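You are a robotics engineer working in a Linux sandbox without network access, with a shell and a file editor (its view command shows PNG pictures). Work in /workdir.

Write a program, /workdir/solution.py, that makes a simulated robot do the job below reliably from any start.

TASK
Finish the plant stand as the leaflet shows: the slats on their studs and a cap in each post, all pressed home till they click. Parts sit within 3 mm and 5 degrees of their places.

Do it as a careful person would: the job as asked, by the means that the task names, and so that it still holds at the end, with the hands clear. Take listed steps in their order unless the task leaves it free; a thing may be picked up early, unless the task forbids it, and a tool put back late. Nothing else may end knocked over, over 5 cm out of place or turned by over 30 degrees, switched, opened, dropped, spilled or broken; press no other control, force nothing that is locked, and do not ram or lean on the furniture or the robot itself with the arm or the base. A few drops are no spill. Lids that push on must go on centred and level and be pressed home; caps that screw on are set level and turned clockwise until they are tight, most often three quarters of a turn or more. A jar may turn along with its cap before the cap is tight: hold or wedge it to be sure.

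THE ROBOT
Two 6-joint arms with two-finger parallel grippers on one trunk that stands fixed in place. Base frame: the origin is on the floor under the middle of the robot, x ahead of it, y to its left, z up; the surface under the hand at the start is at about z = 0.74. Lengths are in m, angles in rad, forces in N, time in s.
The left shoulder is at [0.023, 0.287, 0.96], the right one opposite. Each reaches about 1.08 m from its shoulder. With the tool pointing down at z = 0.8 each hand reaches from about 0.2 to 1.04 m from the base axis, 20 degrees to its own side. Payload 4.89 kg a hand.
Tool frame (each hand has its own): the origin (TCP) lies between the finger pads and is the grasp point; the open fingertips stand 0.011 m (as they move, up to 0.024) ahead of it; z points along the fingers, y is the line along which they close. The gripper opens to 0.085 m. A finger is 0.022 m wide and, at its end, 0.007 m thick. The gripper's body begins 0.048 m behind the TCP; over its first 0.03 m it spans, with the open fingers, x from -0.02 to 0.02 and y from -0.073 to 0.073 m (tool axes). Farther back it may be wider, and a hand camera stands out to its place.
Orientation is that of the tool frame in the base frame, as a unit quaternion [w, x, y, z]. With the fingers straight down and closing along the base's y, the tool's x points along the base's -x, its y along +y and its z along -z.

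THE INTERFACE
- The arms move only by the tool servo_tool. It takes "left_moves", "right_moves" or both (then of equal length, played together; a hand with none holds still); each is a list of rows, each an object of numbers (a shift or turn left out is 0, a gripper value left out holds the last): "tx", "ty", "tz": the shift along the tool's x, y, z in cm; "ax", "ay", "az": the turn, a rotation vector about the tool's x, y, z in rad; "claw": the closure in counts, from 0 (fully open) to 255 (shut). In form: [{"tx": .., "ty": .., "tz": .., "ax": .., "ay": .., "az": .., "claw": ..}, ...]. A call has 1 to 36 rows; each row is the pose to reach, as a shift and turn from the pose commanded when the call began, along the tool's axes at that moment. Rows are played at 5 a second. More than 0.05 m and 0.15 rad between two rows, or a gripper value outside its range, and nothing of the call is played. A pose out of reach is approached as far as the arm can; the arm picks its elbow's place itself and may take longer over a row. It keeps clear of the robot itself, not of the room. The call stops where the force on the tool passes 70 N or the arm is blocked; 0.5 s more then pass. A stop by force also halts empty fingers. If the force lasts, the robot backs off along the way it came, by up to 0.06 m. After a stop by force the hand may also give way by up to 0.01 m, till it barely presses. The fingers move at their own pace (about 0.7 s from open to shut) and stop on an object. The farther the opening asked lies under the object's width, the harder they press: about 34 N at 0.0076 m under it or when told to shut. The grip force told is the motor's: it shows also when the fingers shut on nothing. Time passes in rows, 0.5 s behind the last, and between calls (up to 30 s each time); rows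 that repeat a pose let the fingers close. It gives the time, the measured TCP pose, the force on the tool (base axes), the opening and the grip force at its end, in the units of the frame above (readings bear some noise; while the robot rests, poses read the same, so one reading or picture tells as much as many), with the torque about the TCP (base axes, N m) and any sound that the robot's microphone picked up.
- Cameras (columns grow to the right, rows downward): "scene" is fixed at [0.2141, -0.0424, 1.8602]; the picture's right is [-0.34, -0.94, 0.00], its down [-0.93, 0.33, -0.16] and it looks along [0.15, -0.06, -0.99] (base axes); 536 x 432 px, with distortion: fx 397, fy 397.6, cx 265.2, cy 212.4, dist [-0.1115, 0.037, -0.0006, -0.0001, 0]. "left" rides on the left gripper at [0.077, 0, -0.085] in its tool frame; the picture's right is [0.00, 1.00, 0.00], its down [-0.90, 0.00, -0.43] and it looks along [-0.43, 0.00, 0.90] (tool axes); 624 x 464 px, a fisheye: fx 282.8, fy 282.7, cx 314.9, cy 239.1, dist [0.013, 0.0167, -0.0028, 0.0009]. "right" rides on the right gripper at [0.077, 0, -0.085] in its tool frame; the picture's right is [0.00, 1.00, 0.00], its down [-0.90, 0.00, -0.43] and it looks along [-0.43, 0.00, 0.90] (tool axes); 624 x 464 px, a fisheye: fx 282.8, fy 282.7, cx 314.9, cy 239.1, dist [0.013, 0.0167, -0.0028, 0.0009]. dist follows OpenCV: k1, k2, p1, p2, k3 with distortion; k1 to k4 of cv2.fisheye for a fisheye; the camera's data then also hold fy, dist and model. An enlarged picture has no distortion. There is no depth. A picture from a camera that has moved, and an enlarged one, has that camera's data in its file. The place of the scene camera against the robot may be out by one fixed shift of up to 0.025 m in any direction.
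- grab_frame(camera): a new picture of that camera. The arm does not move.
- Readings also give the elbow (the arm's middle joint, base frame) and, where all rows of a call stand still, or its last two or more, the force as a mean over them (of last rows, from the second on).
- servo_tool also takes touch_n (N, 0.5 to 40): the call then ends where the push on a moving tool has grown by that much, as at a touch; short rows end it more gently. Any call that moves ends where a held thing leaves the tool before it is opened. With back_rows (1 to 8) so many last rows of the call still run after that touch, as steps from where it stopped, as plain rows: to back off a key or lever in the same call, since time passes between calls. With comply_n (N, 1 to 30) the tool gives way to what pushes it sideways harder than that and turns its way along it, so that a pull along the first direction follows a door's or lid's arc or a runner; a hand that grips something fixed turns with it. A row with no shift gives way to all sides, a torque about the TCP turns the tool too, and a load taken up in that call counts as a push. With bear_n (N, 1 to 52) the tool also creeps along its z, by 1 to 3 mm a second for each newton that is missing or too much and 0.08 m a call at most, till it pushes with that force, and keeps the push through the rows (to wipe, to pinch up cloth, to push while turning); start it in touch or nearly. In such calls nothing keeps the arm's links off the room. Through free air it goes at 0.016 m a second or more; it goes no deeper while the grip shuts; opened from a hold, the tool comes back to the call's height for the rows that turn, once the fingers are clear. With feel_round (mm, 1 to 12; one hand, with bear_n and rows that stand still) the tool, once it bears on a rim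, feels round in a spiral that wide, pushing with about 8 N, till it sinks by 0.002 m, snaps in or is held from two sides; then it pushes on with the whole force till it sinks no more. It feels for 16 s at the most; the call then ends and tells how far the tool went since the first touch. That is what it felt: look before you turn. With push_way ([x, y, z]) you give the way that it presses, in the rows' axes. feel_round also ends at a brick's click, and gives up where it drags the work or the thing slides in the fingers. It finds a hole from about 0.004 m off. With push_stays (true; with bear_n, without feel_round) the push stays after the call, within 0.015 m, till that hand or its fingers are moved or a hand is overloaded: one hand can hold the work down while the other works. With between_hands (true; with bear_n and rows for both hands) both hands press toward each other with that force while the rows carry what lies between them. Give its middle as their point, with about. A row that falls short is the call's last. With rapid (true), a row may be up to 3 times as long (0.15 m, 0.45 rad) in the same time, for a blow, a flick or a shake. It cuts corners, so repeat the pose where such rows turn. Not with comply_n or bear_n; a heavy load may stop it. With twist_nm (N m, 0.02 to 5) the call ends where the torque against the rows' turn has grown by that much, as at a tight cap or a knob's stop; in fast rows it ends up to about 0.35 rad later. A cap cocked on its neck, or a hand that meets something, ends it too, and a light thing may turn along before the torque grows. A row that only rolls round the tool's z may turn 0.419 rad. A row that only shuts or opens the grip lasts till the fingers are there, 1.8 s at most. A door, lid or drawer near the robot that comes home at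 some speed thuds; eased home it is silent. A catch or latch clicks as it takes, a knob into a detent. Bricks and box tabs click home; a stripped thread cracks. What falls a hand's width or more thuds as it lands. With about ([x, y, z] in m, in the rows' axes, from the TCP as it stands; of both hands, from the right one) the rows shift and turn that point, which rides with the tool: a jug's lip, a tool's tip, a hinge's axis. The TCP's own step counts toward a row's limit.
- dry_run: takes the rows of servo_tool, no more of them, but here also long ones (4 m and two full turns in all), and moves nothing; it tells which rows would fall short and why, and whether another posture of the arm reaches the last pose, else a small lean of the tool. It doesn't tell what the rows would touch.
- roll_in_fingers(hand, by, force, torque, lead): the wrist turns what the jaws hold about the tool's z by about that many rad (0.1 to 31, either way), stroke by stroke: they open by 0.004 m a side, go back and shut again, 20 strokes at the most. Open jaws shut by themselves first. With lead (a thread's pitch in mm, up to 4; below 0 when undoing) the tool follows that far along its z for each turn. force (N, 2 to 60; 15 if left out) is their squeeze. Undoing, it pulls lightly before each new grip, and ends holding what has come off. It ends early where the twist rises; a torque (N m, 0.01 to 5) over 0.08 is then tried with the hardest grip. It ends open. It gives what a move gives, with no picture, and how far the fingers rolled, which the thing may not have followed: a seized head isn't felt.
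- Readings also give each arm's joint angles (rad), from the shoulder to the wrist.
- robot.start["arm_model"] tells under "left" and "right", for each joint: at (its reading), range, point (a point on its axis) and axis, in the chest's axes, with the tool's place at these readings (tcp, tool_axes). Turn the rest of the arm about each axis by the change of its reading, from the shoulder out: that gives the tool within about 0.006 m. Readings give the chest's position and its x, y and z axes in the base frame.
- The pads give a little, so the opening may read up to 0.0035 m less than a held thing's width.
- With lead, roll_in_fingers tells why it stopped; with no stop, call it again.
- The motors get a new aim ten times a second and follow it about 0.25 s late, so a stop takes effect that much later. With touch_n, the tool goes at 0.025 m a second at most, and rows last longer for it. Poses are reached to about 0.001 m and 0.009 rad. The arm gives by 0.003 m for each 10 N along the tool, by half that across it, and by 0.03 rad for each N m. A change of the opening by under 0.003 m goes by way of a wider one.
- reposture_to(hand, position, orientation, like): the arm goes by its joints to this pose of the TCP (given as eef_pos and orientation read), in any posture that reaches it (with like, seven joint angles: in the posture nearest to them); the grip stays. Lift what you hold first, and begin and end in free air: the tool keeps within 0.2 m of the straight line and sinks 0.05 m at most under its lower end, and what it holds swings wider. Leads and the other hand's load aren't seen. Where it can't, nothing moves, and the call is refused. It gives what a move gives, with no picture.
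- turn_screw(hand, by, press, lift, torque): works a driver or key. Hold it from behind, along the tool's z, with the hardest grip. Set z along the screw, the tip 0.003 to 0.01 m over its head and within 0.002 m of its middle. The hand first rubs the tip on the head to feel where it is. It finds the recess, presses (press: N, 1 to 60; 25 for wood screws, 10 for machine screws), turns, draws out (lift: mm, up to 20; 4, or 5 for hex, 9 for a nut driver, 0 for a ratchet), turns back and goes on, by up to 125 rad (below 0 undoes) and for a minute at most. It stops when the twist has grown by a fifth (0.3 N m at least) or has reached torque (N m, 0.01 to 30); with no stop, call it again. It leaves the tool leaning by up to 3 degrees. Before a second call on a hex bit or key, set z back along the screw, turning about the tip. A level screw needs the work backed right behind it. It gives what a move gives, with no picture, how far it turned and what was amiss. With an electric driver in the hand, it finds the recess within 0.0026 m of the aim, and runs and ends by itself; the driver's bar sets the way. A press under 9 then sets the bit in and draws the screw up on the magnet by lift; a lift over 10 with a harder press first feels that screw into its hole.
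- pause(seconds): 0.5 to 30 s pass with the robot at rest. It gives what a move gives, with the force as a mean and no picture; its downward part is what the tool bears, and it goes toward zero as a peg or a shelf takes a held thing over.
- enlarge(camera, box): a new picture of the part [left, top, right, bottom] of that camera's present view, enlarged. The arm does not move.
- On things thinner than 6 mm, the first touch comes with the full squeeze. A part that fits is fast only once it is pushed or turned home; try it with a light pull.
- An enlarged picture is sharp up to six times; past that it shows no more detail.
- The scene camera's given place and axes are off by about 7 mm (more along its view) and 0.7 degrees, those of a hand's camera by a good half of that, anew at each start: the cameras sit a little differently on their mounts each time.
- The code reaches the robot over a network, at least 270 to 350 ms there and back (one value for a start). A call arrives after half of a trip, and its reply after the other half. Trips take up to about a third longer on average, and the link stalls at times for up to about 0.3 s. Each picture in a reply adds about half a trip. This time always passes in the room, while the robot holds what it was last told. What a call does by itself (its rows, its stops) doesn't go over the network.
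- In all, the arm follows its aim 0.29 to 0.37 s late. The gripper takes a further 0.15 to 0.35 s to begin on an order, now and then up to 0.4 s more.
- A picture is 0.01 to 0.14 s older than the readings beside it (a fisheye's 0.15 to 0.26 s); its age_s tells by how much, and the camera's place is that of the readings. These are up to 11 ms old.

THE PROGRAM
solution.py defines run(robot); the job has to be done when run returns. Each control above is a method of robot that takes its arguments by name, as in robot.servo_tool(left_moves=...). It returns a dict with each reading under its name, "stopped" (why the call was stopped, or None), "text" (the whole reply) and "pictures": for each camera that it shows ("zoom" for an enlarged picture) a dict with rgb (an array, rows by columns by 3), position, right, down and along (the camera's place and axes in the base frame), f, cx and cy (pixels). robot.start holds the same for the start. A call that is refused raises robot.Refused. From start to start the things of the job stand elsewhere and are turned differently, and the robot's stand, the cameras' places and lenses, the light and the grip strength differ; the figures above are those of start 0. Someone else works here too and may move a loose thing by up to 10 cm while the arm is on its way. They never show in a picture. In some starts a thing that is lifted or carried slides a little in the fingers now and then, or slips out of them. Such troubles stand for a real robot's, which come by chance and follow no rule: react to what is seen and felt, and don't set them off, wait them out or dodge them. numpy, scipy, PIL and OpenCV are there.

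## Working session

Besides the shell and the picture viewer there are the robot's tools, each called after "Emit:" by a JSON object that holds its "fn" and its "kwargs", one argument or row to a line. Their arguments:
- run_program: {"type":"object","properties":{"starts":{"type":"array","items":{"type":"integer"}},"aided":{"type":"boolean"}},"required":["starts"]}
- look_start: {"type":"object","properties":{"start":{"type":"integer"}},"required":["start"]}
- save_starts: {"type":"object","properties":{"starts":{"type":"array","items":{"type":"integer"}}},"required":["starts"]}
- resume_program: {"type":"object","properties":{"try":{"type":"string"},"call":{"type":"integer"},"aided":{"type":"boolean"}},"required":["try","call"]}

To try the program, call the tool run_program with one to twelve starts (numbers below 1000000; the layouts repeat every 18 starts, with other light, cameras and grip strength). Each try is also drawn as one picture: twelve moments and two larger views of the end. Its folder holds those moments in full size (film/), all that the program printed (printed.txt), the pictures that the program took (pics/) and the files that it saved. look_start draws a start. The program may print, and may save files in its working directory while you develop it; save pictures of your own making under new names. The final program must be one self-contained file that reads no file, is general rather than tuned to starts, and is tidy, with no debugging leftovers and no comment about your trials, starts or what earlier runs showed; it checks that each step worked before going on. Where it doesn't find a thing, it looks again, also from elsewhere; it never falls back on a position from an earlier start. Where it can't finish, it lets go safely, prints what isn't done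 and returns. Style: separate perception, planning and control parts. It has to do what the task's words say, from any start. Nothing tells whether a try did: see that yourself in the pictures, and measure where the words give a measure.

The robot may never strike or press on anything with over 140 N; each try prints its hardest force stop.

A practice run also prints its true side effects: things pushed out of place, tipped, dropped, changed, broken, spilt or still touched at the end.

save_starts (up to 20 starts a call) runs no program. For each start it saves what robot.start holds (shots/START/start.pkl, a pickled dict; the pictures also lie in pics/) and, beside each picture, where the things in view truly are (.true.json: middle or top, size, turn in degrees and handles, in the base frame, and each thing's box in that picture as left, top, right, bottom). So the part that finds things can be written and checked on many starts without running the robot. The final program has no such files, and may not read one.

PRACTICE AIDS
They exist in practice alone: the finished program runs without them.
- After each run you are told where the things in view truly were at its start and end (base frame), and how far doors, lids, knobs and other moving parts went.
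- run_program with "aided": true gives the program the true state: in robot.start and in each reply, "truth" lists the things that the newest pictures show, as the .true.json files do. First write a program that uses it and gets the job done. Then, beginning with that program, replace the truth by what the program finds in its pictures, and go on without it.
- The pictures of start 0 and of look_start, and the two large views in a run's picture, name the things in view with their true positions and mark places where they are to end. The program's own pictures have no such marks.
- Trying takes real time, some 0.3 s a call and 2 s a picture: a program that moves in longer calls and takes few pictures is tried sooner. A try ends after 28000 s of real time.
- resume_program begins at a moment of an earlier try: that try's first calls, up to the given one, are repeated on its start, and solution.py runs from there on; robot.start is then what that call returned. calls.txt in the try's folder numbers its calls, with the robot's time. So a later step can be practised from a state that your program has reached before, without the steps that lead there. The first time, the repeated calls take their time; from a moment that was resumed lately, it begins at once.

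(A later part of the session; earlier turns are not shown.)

```bash
cd /workdir; ls runs/034_start84 runs/034_start84/pics | head -80; cat runs/034_start84/calls.txt | cut -c1-140 | head -70; grep -n "do not agree" -B45 -A25 src/p5.py
```

```text
runs/034_start84:
calls.txt
film
film.png
pics
printed.txt
solution.py

runs/034_start84/pics:
000_left.json
000_left.png
000_right.json
000_right.png
000_scene.json
000_scene.png
004_left.json
004_left.png
007_left.json
007_left.png
011_zoom.json
011_zoom.png
014_zoom.json
014_zoom.png
020_zoom.json
020_zoom.png
022_zoom.json
022_zoom.png
027_zoom.json
027_zoom.png
030_left.json
030_left.png
033_left.json
033_left.png
037_zoom.json
037_zoom.png
040_zoom.json
040_zoom.png
046_zoom.json
046_zoom.png
049_zoom.json
049_zoom.png
052_zoom.json
052_zoom.png
054_left.json
054_left.png
057_left.json
057_left.png
061_zoom.json
061_zoom.png
064_zoom.json
064_zoom.png
068_zoom.json
068_zoom.png
072_zoom.json
072_zoom.png
076_zoom.json
076_zoom.png
1 4.2 s servo_tool
2 6.8 s servo_tool
3 7.2 s grab_frame
4 12.2 s servo_tool
5 12.6 s grab_frame
6 18.0 s servo_tool
7 22.6 s servo_tool
8 23.0 s enlarge
9 27.2 s servo_tool
10 27.6 s enlarge
11 32.7 s servo_tool
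12 37.5 s servo_tool
13 39.7 s servo_tool
14 40.1 s enlarge
15 44.6 s servo_tool
16 44.9 s enlarge
17 50.0 s servo_tool
18 52.0 s servo_tool
19 52.4 s enlarge
20 55.9 s servo_tool
21 56.3 s grab_frame
22 61.3 s servo_tool
23 61.7 s grab_frame
24 67.2 s servo_tool
25 71.8 s servo_tool
26 72.1 s enlarge
27 76.4 s servo_tool
28 76.8 s enlarge
29 81.9 s servo_tool
30 86.7 s servo_tool
31 88.9 s servo_tool
32 89.3 s enlarge
33 94.2 s servo_tool
34 94.5 s enlarge
35 99.6 s servo_tool
36 100.0 s enlarge
37 104.8 s servo_tool
38 105.1 s grab_frame
39 109.0 s servo_tool
40 109.3 s grab_frame
41 114.8 s servo_tool
42 118.2 s servo_tool
43 118.5 s enlarge
44 123.4 s servo_tool
45 123.8 s enlarge
46 128.9 s servo_tool
47 132.3 s servo_tool
48 132.6 s enlarge
49 137.8 s servo_tool
50 140.2 s servo_tool
51 140.5 s enlarge
52 145.7 s servo_tool
53 150.1 s servo_tool
54 150.5 s enlarge
55 155.8 s servo_tool
56 157.4 s servo_tool
105-            if score < 0.35:
106-                raise Setback("the stand is not to be seen")
107-            scene.stand = stand
108-        return views
109-
110-    def confirm_stand(self, hand, view, trusted):
111-        """Correct the stand's pose by a picture or, failing that, by enlargements of the posts in it."""
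112-        scene = self.scene
113-        if relocate_stand(scene, [view], trusted):
114-            return
115-        tops = transform(scene.stand, POST_TOPS[scene.open_posts()])
116-        tops = tops[view.contains(view.project(tops), border=15) & ~view.blind.crossed_by(view.origin, tops)]
117-        if not relocate_stand(scene, [view] + [hand.picture(ring(top, 0.03)) for top in tops], trusted):
118-            self.stand_in_doubt = True
119-            raise Setback("the stand's posts are not where they were")
120-
121-    def settle_doubt(self):
122-        """Find the stand anew, and any part that has got into a seat by itself."""
123-        scene = self.scene
124-        views = self.find_stand_again(self.active)
125-        for post in scene.open_posts()[:3]:
126-            views += self.look_around(transform(scene.stand, POST_TOPS[post]), 0.2)
127-        relocate_stand(scene, views[2:])
128-        for seat in scene.empty_seats(CAP):
129-            seat.filled = has_dropped_in(scene, seat, views)
130-        self.stand_in_doubt = False
131-
132-    def calibrate(self, hand):
133-        """Measure how the hand's camera sits on its mount, by the stand's posts; gives the views."""
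134-        scene = self.scene
135-        for _ in range(3):
136-            views = self.find_stand_again(hand)
137-            near = math.copysign(0.085, transform(inverse(scene.stand), hand.arm.shoulder)[1])
138-            for y, reach in (near, 0.2), (near, 0.28), (near, 0.2), (-near, 0.24), (0, 0.2):
139-                views.append(self.look(transform(scene.stand, (0, y, 0.125)), reach, 0.14, views, hand, vary_roll=True))
140-            for stray in 0.025, 0.006:
141-                found = [sight_posts(view, scene.stand, scene.open_posts(), stray=stray) for view in views]
142-                if sum(map(bool, found)) < 6:
143-                    break
144-                scene.stand, hand.mount_error, typical = calibrate(sum(found, []), scene.stand)
145-                for view in views:
146-                    view.pose = nudged(view.reported, hand.mount_error)
147-            else:
148-                if typical < 0.3:
149-                    return views
150:        raise Setback(f"the {hand.side} camera's pictures do not agree")
151-
152-    def get_bearings(self):
153-        self.find_stand()
154-        scene, views = self.scene, []
155-        for hand in self.hands.values():
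156-            views += self.calibrate(hand)
157-        scene.board = scene.stand
158-        for x, y in (-0.08, -0.33), (-0.17, 0), (-0.08, 0.33):
159-            views += self.look_around(transform(scene.board, (x, y, 0)), 0.32)
160-        scene.board = find_board(views, scene.stand)
161-        scene.bench_limits, scene.leaflet = find_bench_limits(views, scene.board), find_leaflet(views, scene)
162-        update_parts(scene, views, scene.board[:3, 3], 0.3, 0.6)
163-
164-    def verify(self, parts):
165-        """Inspect parts that have only been seen from afar, where other things can look like one."""
166-        for part in parts:
167-            if part in self.scene.parts:
168-                with contextlib.suppress(Setback):
169-                    self.inspect(part)
170-
171-    def search_near(self, kind, place, thorough):
172-        """Look around a place for a missing part; tells whether one has been found."""
173-        scene, target = self.scene, np.array([*place[:2], self.scene.board[2, 3] + 0.04])
174-        missing, known = scene.missing(kind), scene.loose_parts(kind)
175-        views = self.look_around(target, 0.3, count=4 if thorough else 2)
```

View /workdir/runs/034_start84/film.png

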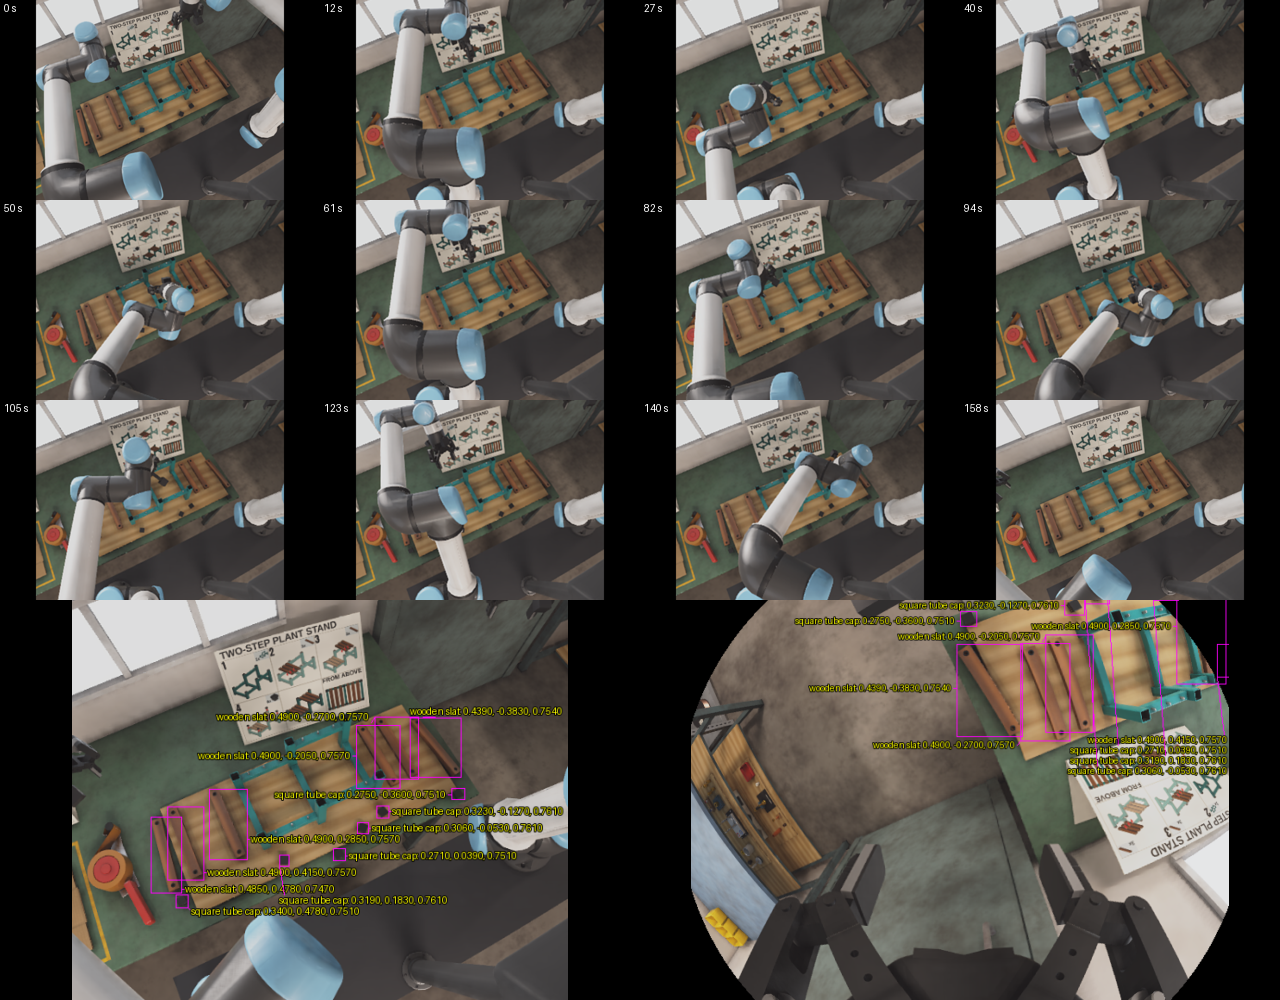

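```bash
cd /workdir; sed -n 1,108p src/p5.py; grep -n "^def \|^class " src/p2.py
```

```text
# =====================================================================================================
# The job
# =====================================================================================================

ATTEMPTS = 14
ROOMS = (0.014, 0.007, 0.002)
PUSH_IN = 16.0
STAND_PULL = 20.0
PRESSES = (20.0, 30.0, 40.0)
SEARCH_STEPS = [(0, 0), (0, 0), (1.5, 0), (-1.5, 0), (0, 1.5), (0, -1.5), (3, 0), (-3, 0)]


def ring(centre, radius):
    return centre + radius * np.array([X, Y, -X, -Y])


@contextlib.contextmanager
def noting_setbacks():
    try:
        yield
    except Setback as setback:
        print(setback)


class Job:
    def __init__(self, robot):
        self.link = Link(robot)
        self.hands = {side: Hand(self.link, side) for side in ("left", "right")}
        self.scene, self.active = None, self.hands["left"]
        self.fallen, self.not_found, self.pops = [], set(), 0
        self.stand_in_doubt, self.stand_taken_from = False, None

    # ----- Getting about

    def other(self, hand):
        return self.hands["left" if hand.side == "right" else "right"]

    def planner(self, hand, without=None, beside=None):
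        """A planner for one hand, with the other one parked or else at the pose `beside`."""
        arm = self.other(hand).arm
        return Planner(hand.side, hand.arm, self.scene, arm.shape(arm.parking if beside is None else beside), without)

    def park(self, hand):
        if distance(hand.pose, hand.arm.parking) > 0.02:
            self.go(hand, hand.arm.parking)

    def go(self, hand, goal, opening=None):
        planner = self.planner(hand, beside=self.other(hand).pose)
        paths = (planner.route(hand.pose, goal, hand.gear(opening), bool(hand.load), room) for room in ROOMS)
        path = next(filter(None, paths), None)
        if path is None:
            raise Setback(f"there is no free way for the {hand.side} hand")
        self.active = hand
        hand.follow(path, opening)

    def travel(self, hand, goal, opening=None):
        self.park(self.other(hand))
        self.go(hand, goal, opening)

    # ----- Looking

    def look(self, target, reach, radius=None, earlier=(), hand=None, vary_roll=False):
        """Take a picture of the target from a new place, with this hand or the one that suits best."""
        options = []
        for one in [hand] if hand else self.hands.values():
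            opening = None if one.load else FULL_OPENING
            places = self.planner(one).viewpoints(target, reach, one.gear(opening), one.pose, earlier, vary_roll)
            options += [(cost + 0.25 * (one is not self.active), one, pose, opening) for cost, pose in places]
        for _, one, pose, opening in sorted(options, key=lambda option: option[0])[:12]:
            if self.planner(one).route(one.pose, pose, one.gear(opening)):
                self.travel(one, pose, opening)
                return one.picture(None if radius is None else ring(target, radius))
        raise Setback("there is no place to look from")

    def look_around(self, target, reach, count=2, hand=None):
        views = []
        for _ in range(count):
            views.append(self.look(target, reach, earlier=views, hand=hand))
        return views

    def find_stand(self):
        """Find the stand in the first pictures, or else in more pictures from high above the bench."""
        views = [View(self.link.robot.start["pictures"]["scene"])] + [hand.first_view for hand in self.hands.values()]
        for x, y in (0.45, 0.3), (0.65, 0.3), (0.45, 0.45), (None, None):
            stand, score = find_stand(views)
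            if score > 0.45:
                self.scene = Scene(stand)
                return
            if x:
                for hand, way in zip(self.hands.values(), (1, -1)):
                    hand.move(shift(x, way * y, 1.15) @ FINGERS_DOWN, step=0.04)
                views = [hand.picture() for hand in self.hands.values()]
                views.append(View(self.link.call("grab_frame", camera="scene")["pictures"]["scene"]))
        raise Setback("the stand is not to be seen")

    def find_stand_again(self, hand):
        """Find the stand near where it was, with one hand's camera; gives the views."""
        scene = self.scene
        views = self.look_around(transform(scene.stand, 0.1 * Z), 0.36, hand=hand)
        slats = Boxes.joined(SLAT.shape.at(seat.place) for seat in scene.seats if seat.kind is SLAT and seat.filled)
        for half, cell, yaws in (0.15, 0.005, np.arange(-45, 46, 3)), (0.015, 0.002, np.arange(-3, 3.1, 0.5)):
            stand, score = search_stand(views, scene.stand, half, cell, np.radians(yaws), slats)
            if score < 0.35:
                raise Setback("the stand is not to be seen")
            scene.stand = stand
        return views
12:def ramp(values, zero, one):
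16:def chroma(rgb):
22:def colour_cast(picture):
29:def colour_maps(rgb, cast):
52:class View:
94:class Sheet:
130:def correlate(image, template):
134:def peak(scores):
139:def footprint(boxes, half, cell):
144:def across(origin, points, tangents, outward):
150:def find_edges(view, points, normals, colour, span):
178:def search_stand(views, around, half, cell, yaws, slats=Boxes()):
204:def find_stand(views):
212:class Sighting:
220:def sight_posts(view, stand, posts, hidden_by=Boxes(), stray=0.02):
253:def misfit(sighting, stand, camera):
258:def fit_stand(sightings, stand):
270:def calibrate(sightings, stand):
287:def relocate_stand(scene, views, trusted=0.012):
300:def best_cover(sheet, evidence, inside, outside=Boxes()):
312:def find_board(views, stand):
319:def find_leaflet(views, scene):
327:def find_bench_limits(views, board):
344:def outline(kind, pose, origin):
371:def rings(pose, origin):
381:def visible_edges(kind, pose, view, around, span):
395:class Fit:
407:def best_fit(fits):
411:def fit_part(kind, pose, views, spread, around=Surroundings(), spans=(0.005, 0.003, 0.002, 0.0012, 0.0012), axes=None):
434:def judge_part(kind, pose, views, around=Surroundings(), tolerance=0.0006):
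447:def contrast_template(shape, rim):
453:def spot_slats(sheet, wood, seen, threshold=0.45):
473:def spot_caps(sheet, black, seen, threshold=0.4):
489:def cap_rotations(askew):
498:def search_cap(views, near, supports, around, rotations, stray=0.015):
518:def fit_cap(pose, views, around, askew):
523:def measure_cap(views, near, supports, around, askew=False):
535:def measure_slat(views, near, around):
552:def closest_views(views, point, screens=Boxes()):
561:def laid_flat(pose, supports):
569:def measure_part(scene, part, views):
586:def admit(scene, part):
595:def update_parts(scene, views, centre, half_x, half_y):
620:def has_dropped_in(scene, seat, views):
628:def carve(scene, kind, views, centre, half=0.22, cell=0.004):
643:def trace_slat(evidence, places):
658:def find_fallen(scene, kind, views, centre):
684:def measure_held(kind, expected, tool, view, width):
```

```bash
cd /workdir; cat dev/pp.py; cat runs/034_start84/pics/011_zoom.json; ls dev; python3 dev/pp.py 034_start84 0 30 4
```

```text
from lib import *
# list the pictures of a run with call numbers and tool poses
run=sys.argv[1]; a,b=int(sys.argv[2]),int(sys.argv[3])
calls=[l.split() for l in open(f'/workdir/runs/{run}/calls.txt')]
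pc=[int(c[0]) for c in calls if c[3] in('grab_frame','enlarge')]
out=[]
for n,f in zip(pc,run_pics(run)[3:]):
    if a<=n<=b:
        t=View(load_pic(f)).reported@inverse(CAMERA_MOUNT); out.append(f)
        print(n,os.path.basename(f),t[:3,3].round(3),'z',t[:3,2].round(2),'y',t[:3,1].round(2))
if len(sys.argv)>4:
    k=int(sys.argv[4]); w=1860//k; ims=[Image.open(f) for f in out]; ims=[i.resize((w,w*i.height//i.width)) for i in ims]
    W=Image.new('RGB',(w*k,max(i.height for i in ims)*((len(ims)+k-1)//k)))
    for j,i in enumerate(ims): W.paste(i,((j%k)*w,(j//k)*max(i.height for i in ims)))
    W.save('/tmp/a.png')
{"position": [0.5279, 0.1946, 1.0558], "right": [0.8639, -0.5004, -0.0572], "down": [-0.3673, -0.7036, 0.6084], "along": [-0.3446, -0.5045, -0.7916], "f": 349.4, "cx": 247.7, "cy": 481.8, "age_s": 0.171}_all.py
b1.py
b2.py
b3.py
b4.py
b5.py
b6.py
b7.py
b8.py
b9.py
ba1.py
ba2.py
base.py
build.sh
c1.py
c2.py
c3.py
cb.py
cc.py
chk.py
col.py
collect.py
dg.py
dr.py
e1.py
e2.py
e3.py
e4.py
ed.py
fa.py
fs.py
grab.py
h2.py
h3.py
h4.py
h5.py
h6.py
h7.py
h8.py
h9.py
held.py
hook.py
l.py
lf.py
lf2.py
lg.sh
lib.py
mc.py
mc2.py
mem.py
mkresume.sh
mv.py
ov.py
pl.py
pl2.py
pp.py
r1.py
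replay.py
s83.py
s83b.py
scenes
ss.py
sv.py
sv2.py
sv3.py
t1.py
t2.py
t3.py
t4.py
t5.py
t6.py
t7.py
t8.py
t9.py
tile.py
up.py
x_drag.py
x_stress.py
x_stress2.py
3 004_left.png [0.476 0.101 1.108] z [ 0.   -0.22 -0.98] y [-0.    0.98 -0.22]
5 007_left.png [0.539 0.035 1.108] z [-0.22 -0.   -0.98] y [-0.98  0.    0.22]
8 011_zoom.png [0.478 0.116 0.989] z [-0.15 -0.15 -0.98] y [ 0.86 -0.5  -0.06]
10 014_zoom.png [0.425 0.172 1.048] z [ 0.31 -0.31 -0.9 ] y [0.85 0.52 0.11]
14 020_zoom.png [0.526 0.141 0.975] z [-0.65  0.   -0.76] y [-0.38 -0.86  0.32]
16 022_zoom.png [ 0.413 -0.024  1.008] z [ 0.44 -0.   -0.9 ] y [-0.9  -0.   -0.44]
19 027_zoom.png [0.428 0.025 0.977] z [ 0.64 -0.   -0.77] y [0.38 0.87 0.32]
21 030_left.png [0.47  0.097 1.108] z [ 0.   -0.22 -0.98] y [-0.    0.98 -0.22]
23 033_left.png [0.534 0.033 1.108] z [-0.22  0.   -0.98] y [-0.98  0.01  0.22]
26 037_zoom.png [0.478 0.118 0.989] z [-0.15 -0.16 -0.98] y [ 0.86 -0.5  -0.05]
28 040_zoom.png [0.424 0.174 1.049] z [ 0.31 -0.31 -0.9 ] y [0.85 0.51 0.11]
```

```bash
cd /workdir; sed -n 1,93p src/p2.py; sed -n 128,298p src/p2.py; cat dev/lib.py
```

```text
# =====================================================================================================
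# Perception
# =====================================================================================================

MAP_SCALE = 128     # colour maps are kept as 16-bit multiples of one over this
BLACK_LEVEL = 22    # what a camera reads without light; it washes out the colours in deep shade
PLAUSIBLE, CONVINCING = 0.5, 0.7
FEWEST_EDGES = 30


def ramp(values, zero, one):
    return np.clip((values - zero) / (one - zero), 0, 1)


def chroma(rgb):
    """Redness and blueness against green, as logarithms, so that they hardly depend on the light."""
    logs = np.log(rgb + 3.0)
    return logs[..., 0] - logs[..., 1], logs[..., 2] - logs[..., 1]


def colour_cast(picture):
    """The chroma of the gripper's own grey body, which fills the bottom middle of a hand camera's picture."""
    height, width = picture["rgb"].shape[:2]
    body = picture["rgb"][int(0.95 * height):, int(0.44 * width):int(0.56 * width)]
    return tuple(float(np.clip(value, -0.12, 0.12)) for value in chroma(body.reshape(-1, 3).mean(0)))


def colour_maps(rgb, cast):
    """By name: the smoothed picture, how much each pixel has each of the scene's colours (0 to 1), and two tints.

    The tints (ruddy, dull) rise steadily toward a part's colour, so that its edges show against a like background.
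    """
    rgb = rgb.astype(np.float32)
    smooth = cv2.GaussianBlur(rgb, (0, 0), 0.7)
    red, blue = (cv2.GaussianBlur(tint - offset, (0, 0), 1.0) for tint, offset in zip(chroma(rgb), cast))
    level, vivid, hue = smooth[..., 1], np.hypot(red, blue), np.degrees(np.arctan2(-blue, red))
    warm, dark = ramp(vivid, 0.1, 0.18) * ramp(hue, 10, 20) * ramp(vivid, 0.95, 0.8), ramp(level, 170, 130)
    grey = ramp(np.hypot(red, blue - 0.02), 0.19, 0.09) * dark
    green = -red * level / np.maximum(level - BLACK_LEVEL, 12)
    yield "smooth", smooth
    yield "teal", ramp(-red, 0.2, 0.4) * ramp(blue - red, 0.15, 0.3) * ramp(blue, 0.25, 0.15)
    yield "wood", warm * ramp(hue, 59, 51)
    yield "board", warm * ramp(hue, 53, 59) * ramp(hue, 105, 95)
    yield "bench", ramp(vivid, 0.1, 0.16) * ramp(hue, 105, 115) * ramp(hue, 168, 160)
    yield "grey", grey
    yield "black", grey * ramp(green, 0.22, 0.1)
    yield "ruddy", 3.5 * ramp(red, 0.02, 0.43)
    yield "dull", (1.5 * ramp(vivid, 0.33, 0.03) + 1.2 * ramp(green, 0.26, 0.02)) * dark - 0.8 * np.log(level + 15)


class View:
    """One picture with its camera; `blind` are the boxes of the robot's hand that hide part of it."""

    def __init__(self, picture, mount_error=np.zeros(6), cast=(0.0, 0.0), blind=Boxes()):
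        axes = np.array([picture["right"], picture["down"], picture["along"]], float).T
        self.reported = make_pose(Rotation.from_matrix(axes).as_matrix(), picture["position"])
        self.pose = nudged(self.reported, mount_error)
        self.rgb, self.cast, self.blind = picture["rgb"], cast, blind
        self.focal = np.array([picture["f"], picture.get("fy", picture["f"])], float)
        self.centre = np.array([picture["cx"], picture["cy"]], float)
        self.model, self.distortion = picture.get("model"), picture.get("dist")
        self._maps = None

    @property
    def origin(self):
        return self.pose[:3, 3]

    def project(self, points):
        """Pixels of points; those outside the lens's field land far outside the picture."""
        local = (np.asarray(points, float) - self.origin) @ self.pose[:3, :3]
        flat = local[..., :2] / np.maximum(local[..., 2:], 1e-6)
        radius = np.linalg.norm(flat, axis=-1, keepdims=True) + 1e-12
        field = 4.0
        if self.model == "fisheye":
            angle, field = np.arctan(radius), math.tan(1.08)
            flat = flat / radius * angle * np.polyval([*self.distortion[::-1], 1], angle ** 2)
        elif self.model == "radial":
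            flat, field = flat * np.polyval([*self.distortion[1::-1], 1], radius ** 2), 1.3
        return np.where(radius < field, self.centre + self.focal * flat, -1000.0)

    def contains(self, pixels, border=1):
        return ((pixels >= border) & (pixels <= np.array(self.rgb.shape[1::-1]) - 1 - border)).all(-1)

    def sample(self, name, pixels):
        """The values of one of the picture's colour maps at these pixels."""
        if self._maps is None:
            self._maps = {key: np.round(MAP_SCALE * values).astype(np.int16)
                          for key, values in colour_maps(self.rgb, self.cast)}
        pixels = pixels.astype(np.float32)
        return cv2.remap(self._maps[name], pixels[..., 0], pixels[..., 1], cv2.INTER_LINEAR) / np.float32(MAP_SCALE)




def correlate(image, template):
    return cv2.filter2D(image, -1, template, borderType=cv2.BORDER_CONSTANT)


def peak(scores):
    _, best, _, (column, row) = cv2.minMaxLoc(scores)
    return best, column, row


def footprint(boxes, half, cell):
    """A template of the boxes as seen from straight above."""
    return Sheet(np.eye(4), half, half, cell).shadow(100 * Z, boxes)


def across(origin, points, tangents, outward):
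    """Unit steps that cross a contour squarely, as seen from the origin, from its inside to its outside."""
    normals = unit(np.cross(tangents, points - origin))
    return normals * np.where((normals * outward).sum(1) < 0, -1, 1)[:, None]


def find_edges(view, points, normals, colour, span):
    """How far along each normal (within the span) the colour ends, and whether such an edge is there."""
    pixel = np.median(np.linalg.norm(points - view.origin, axis=1)) / view.focal[0]
    step = max(0.5 * pixel, span / 30)
    near, far = max(1, round(pixel / step)), max(3, round(max(3 * pixel, 0.0007) / step))
    count = math.ceil(span / step) + 1
    offsets = np.arange(-count - far, count + far + 1) * step
    pixels = view.project(points[:, None] + offsets[:, None] * normals[:, None])
    tones, likeness = view.sample("smooth", pixels) ** 0.8, view.sample(colour, pixels)

    def moved(values, by):
        return values[:, far + by:far + by + 2 * count + 1]

    slope = np.linalg.norm(moved(tones, 1) - moved(tones, -1), axis=2)
    contrast = np.mean([moved(likeness, -by) - moved(likeness, by) for by in range(near, far + 1)], axis=0)
    merit = slope * np.clip(contrast, 0, 1) ** 2 / (1 + (offsets[far:-far] / span) ** 2)
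    rows, best = np.arange(len(points)), 1 + merit[:, 1:-1].argmax(1)
    for _ in range(2):
        best = np.clip(best + np.argmax([slope[rows, best + by] for by in (-1, 0, 1)], axis=0) - 1, 1, 2 * count - 1)
    before, middle, after = (slope[rows, best + by] for by in (-1, 0, 1))
    fraction = np.clip(0.5 * (before - after) / np.minimum(before - 2 * middle + after, -1e-6), -0.5, 0.5)
    found = (contrast[rows, best] > 0.3) & view.contains(pixels[rows, best + far], border=3)
    return (best - count + fraction) * step, found


# ----- The stand


def search_stand(views, around, half, cell, yaws, slats=Boxes()):
    """The level pose near `around` that best explains the views, and how well (0 to 1).

    It goes by the teal bars and, where mounted slats (in the stand's axes) cover a step's rails, by those slats.
    """
    marks, levels = [("teal", CROSSBARS)], []
    for rails in LOW_RAILS, HIGH_RAILS:
        on_top = slats[slats.centres[:, 1] * rails.centres[0, 1] > 0]
        marks.append((SLAT.colour, on_top) if len(on_top) else ("teal", rails))
    for colour, bars in marks:
        sheet = Sheet(around @ shift(z=bars.centres[0, 2]), half + 0.2, half + 0.2, cell)
        shown, count = sheet.mosaic(views, [colour])
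        levels.append((bars, np.where(count > 0, shown, 0.1).astype(np.float32)))
    best = (-1.0, around)
    for yaw in yaws:
        total = 0
        for bars, shown in levels:
            inside, beside = (footprint(bars.grown(by).at(turn(Z, yaw)), 0.22, cell) for by in (-0.002, 0.03))
            total = total + correlate(shown, inside / inside.sum() - 0.5 * beside / beside.sum()) / len(levels)
        score, column, row = peak(total)
        if score / 0.8 > best[0]:
            x, y, _ = sheet.point(column, row)
            best = (score / 0.8, make_pose(around[:3, :3], (x, y, around[2, 3])) @ turn(Z, yaw))
    return best[1], best[0]


def find_stand(views):
    """The stand anywhere within the robot's reach, to about a centimetre."""
    middle = shift(0.65, 0, BENCH_HEIGHT + BOARD_THICKNESS)
    rough, _ = search_stand(views, middle, 0.55, 0.008, np.radians(np.arange(0, 360, 5)))
    return search_stand(views, rough, 0.03, 0.003, np.radians(np.arange(-6, 6.1, 1)))


@dataclass
class Sighting:
    """Points on a post's opening (stand's axes), each on a plane through the camera (normals in its axes)."""
    view: View
    post: int
    points: np.ndarray
    normals: np.ndarray


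def sight_posts(view, stand, posts, hidden_by=Boxes(), stray=0.02):
    """The edges of the open posts that the view shows within `stray` of where they are expected."""
    cell = 0.0005
    hole, mouth, rim = (footprint(Boxes([(0, 0, 0)], [(half, half, 0)]), 0.014, cell)
                        for half in (OPENING_HALF - 0.002, OPENING_HALF - 0.0005, POST_HALF - 0.0005))
    rim = rim - mouth
    sides = np.repeat([X, Y, -X, -Y], 9, axis=0)
    tangents = np.cross(Z, sides)
    outline = OPENING_HALF * (sides + tangents * np.tile(np.linspace(-0.72, 0.72, 9), 4)[:, None])
    sightings = []
    for post in posts:
        top = stand @ shift(*POST_TOPS[post])
        if unit(view.origin - top[:3, 3])[2] < 0.45:
            continue
        others = hidden_by + POSTS[np.arange(len(POSTS)) != post].at(stand)
        sheet = Sheet(top, stray + 0.014, stray + 0.014, cell)
        teal, grey, seen = sheet.lay(view, ["teal", "grey"], Surroundings(others))
        scores = correlate(2 * grey - seen, hole / hole.sum()) + correlate(2 * teal - seen, rim / rim.sum())
        edge = len(hole) // 2
        score, column, row = peak(scores[edge:-edge, edge:-edge])
        if score < 0.6:
            continue
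        points = transform(make_pose(top[:3, :3], sheet.point(column + edge, row + edge)), outline)
        normals = across(view.origin, points, tangents @ top[:3, :3].T, sides @ top[:3, :3].T)
        offsets, found = find_edges(view, points, normals, "grey", 0.0015)
        found &= ~(view.blind + others).crossed_by(view.origin, points)
        if (found.reshape(4, -1).sum(1) >= 3).sum() >= 3:
            rays = points + offsets[:, None] * normals - view.origin
            planes = unit(np.cross(tangents @ top[:3, :3].T, rays)) @ view.pose[:3, :3]
            sightings.append(Sighting(view, post, (POST_TOPS[post] + outline)[found], planes[found]))
    return sightings


def misfit(sighting, stand, camera):
    """In millimetres, how far the sighted points lie off their planes."""
    return 1000 * (transform(inverse(camera) @ stand, sighting.points) * sighting.normals).sum(1)


def fit_stand(sightings, stand):
    """The stand slid and turned on its support to fit the sightings, and the typical misfit (mm)."""
    def placed(values):
        return nudged(stand, np.array([values[0], values[1], 0, 0, 0, values[2] * 5]) / 1000)

    def errors(values):
        return np.concatenate([misfit(one, placed(values), one.view.pose) for one in sightings] + [values * 0.2])

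    result = least_squares(errors, np.zeros(3), loss="soft_l1", f_scale=0.2)
    return placed(result.x), float(np.median(np.abs(result.fun[:-3])))


def calibrate(sightings, stand):
    """Solve together for the stand's pose and the camera's error on its mount; also gives the typical misfit (mm)."""
    scale = np.array([0.02, 0.02, 0.001, 0.05] + [0.004] * 3 + [0.007] * 3)

    def unpack(values):
        values = values * scale
        return nudged(stand, np.array([*values[:3], 0, 0, values[3]])), values[4:]

    def errors(values):
        pose, mount = unpack(values)
        misfits = [misfit(one, pose, nudged(one.view.reported, mount)) for one in sightings]
        return np.concatenate([*misfits, 0.3 * values])

    result = least_squares(errors, np.zeros(len(scale)), loss="soft_l1", f_scale=0.3)
    return *unpack(result.x), float(np.median(np.abs(result.fun[:-len(scale)])))


def relocate_stand(scene, views, trusted=0.012):
    """Correct the stand's pose by the open posts in the views, if they show it. One post is `trusted` only so far."""
    sightings = [sighting for view in views for sighting in
                 sight_posts(view, scene.stand, scene.open_posts(), scene.mounted(), stray=0.012)]
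    if not sightings:
        return False
    stand, typical = fit_stand(sightings, scene.stand)
    if typical > 0.4 or (len({sighting.post for sighting in sightings}) < 2 and distance(stand, scene.stand) > trusted):
        return False
    scene.stand = stand
    return True

import sys,glob,pickle,json,time,os
src=''.join(open(f).read() for f in sorted(glob.glob('/workdir/src/p?.py')))
if open('/workdir/dev/_all.py').read()!=src:
    open(f'/tmp/_all{os.getpid()}.py','w').write(src); os.system(f'cp /tmp/_all{os.getpid()}.py /workdir/dev/_t{os.getpid()} && mv /workdir/dev/_t{os.getpid()} /workdir/dev/_all.py')
sys.path.insert(0,'/workdir/dev')
from _all import *
np.set_printoptions(precision=4,suppress=True,linewidth=170)
def truth(s):
    th={}
    for k in (s%18,s%18+18):
      for c in ['scene','left','right']:
        for t in json.load(open(f'/workdir/shots/{k}/pics/000_{c}.true.json'))['things']: th[(t['name'],tuple(t['centre']))]=t
    return list(th.values())
def true_stand(s):
    fr=[t for t in truth(s) if t['name']=='stand frame'][0]
    return shift(*fr['centre'][:2],.75)@turn(Z,np.radians(fr['yaw']+90))
def q2R(q): return Rotation.from_quat([*q[1:],q[0]]).as_matrix()
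def draw_boxes(im,view,boxes,col=(0,0,255),k=1):
    for c in boxes.corners():
        for i in range(8):
            for b in (1,2,4):
                if not i&b:
                    u=view.project(c[i]+np.linspace(0,1,8)[:,None]*(c[i|b]-c[i]))
                    if (u>-999).all(): cv2.polylines(im,[np.round(((u+.5)*k-.5)*8).astype(np.int32)],False,col,1,cv2.LINE_AA,3)
def true_part(t):
    if 'slat' in t['name']:
        return Part(SLAT,shift(*t['centre'])@turn(Z,np.radians(t['yaw']+90)))
    return Part(CAP,shift(*t['centre'])@turn(Z,np.radians(t['yaw']))@turn(Y,np.radians(t['tilt']))@shift(z=.0065))
from PIL import Image
def load_pic(f):
    p=json.load(open(f[:-4]+'.json')); p['rgb']=np.array(Image.open(f).convert('RGB')); return p
def run_pics(run):
    return sorted(glob.glob(f'/workdir/runs/{run}/pics/*.png'),key=lambda f:int(os.path.basename(f).split('_')[0]))
def mkview(f,mount=np.zeros(6),cast=(0,0),opening=.085):
    p=load_pic(f); tool=View(p).reported@inverse(CAMERA_MOUNT)
    return View(p,mount,cast,blind_spots(opening).at(tool))
def show_maps(v,names):
    return np.hstack([v.rgb]+[np.dstack([(v.map(n)*255).astype(np.uint8)]*3) for n in names])
def load_rec(run):
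    """start, list of (name,args,reply) with pictures filled in"""
    start,R,L=pickle.load(open(f'/workdir/runs/{run}/rec.pkl','rb')); F=run_pics(run)
    for c,p in start['pictures'].items(): p['file']=[f for f in F[:3] if c in os.path.basename(f)][0]
    it=iter(F[3:])
    for n,a,r in R:
        if isinstance(r,dict) and r.get('pictures'):
            for p in r['pictures'].values(): p['file']=next(it)
    return start,R
def fill(p): return {**p,'rgb':np.array(Image.open(p['file']).convert('RGB'))}
class Data:
    def __init__(self,s,no='011'):
        self.s=s; run=f'{no}_start{s}'; self.start,self.R=load_rec(run)
        self.key,self.marks,self.stand,self.board,self.cal=pickle.load(open(f'/workdir/runs/{run}/cal.pkl','rb'))
        self.parts=[true_part(t) for t in truth(s) if 'slat' in t['name'] or 'cap' in t['name']]
    def views(self,a,b):
        V=[]
        for n,args,r in self.R[a:b]:
            if n in('grab_frame','enlarge') and args['camera']!='scene':
                p=fill(list(r['pictures'].values())[0]); m,c=self.cal[args['camera']]
                v=View(p,m,c,blind_spots(.085).at(View(p).reported@inverse(CAMERA_MOUNT))); v.side=args['camera']; v.truth=r.get('truth'); V.append(v)
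        return V
    def scene(self,survey=None):
        sc=Scene(self.stand); sc.board=self.board
        sc.bench_limits=np.array([[-.207,1],[-.473,1]]); return sc
    def looks(self):
        for (_,a,_),(k,b,i) in zip(self.marks,self.marks[1:]): yield self.parts[i],self.views(a,b)
STARTS=[2,5,9,11,17,21,24,26,33]
def crop(v,pt,half,k,f=None):
    u=v.project(pt); h=int(half/np.linalg.norm(v.origin-pt)*v.focal[0]); x0,y0=int(u[0])-h,int(u[1])-h
    s=k/(2*h); M=np.array([[s,0,-x0*s],[0,s,-y0*s]])
    im=cv2.warpAffine(v.rgb if f is None else f,M,(k,k),flags=cv2.INTER_CUBIC)
    return im,(lambda P:v.project(P)@M[:,:2].T+M[:,2])

def perr(kind,pose,parts):
    """error against the nearest true part: centre (mm), yaw or axis (deg)"""
    off=(0,0,-.0065 if kind is CAP else 0); P=[p for p in parts if p.kind is kind]
    t=min(P,key=lambda p:np.linalg.norm(transform(p.pose,off)-transform(pose,off)))
    d=(transform(pose,off)-transform(t.pose,off))*1000
    tilt=np.degrees(angle_between(pose[:3,2],Z)-angle_between(t.pose[:3,2],Z))
    yaw=min(np.degrees(turn_between(pose,a)) for a in kind.alike(t.pose)) if t.pose[2,2]>.99 else 0
    return t,d,tilt,yaw
```

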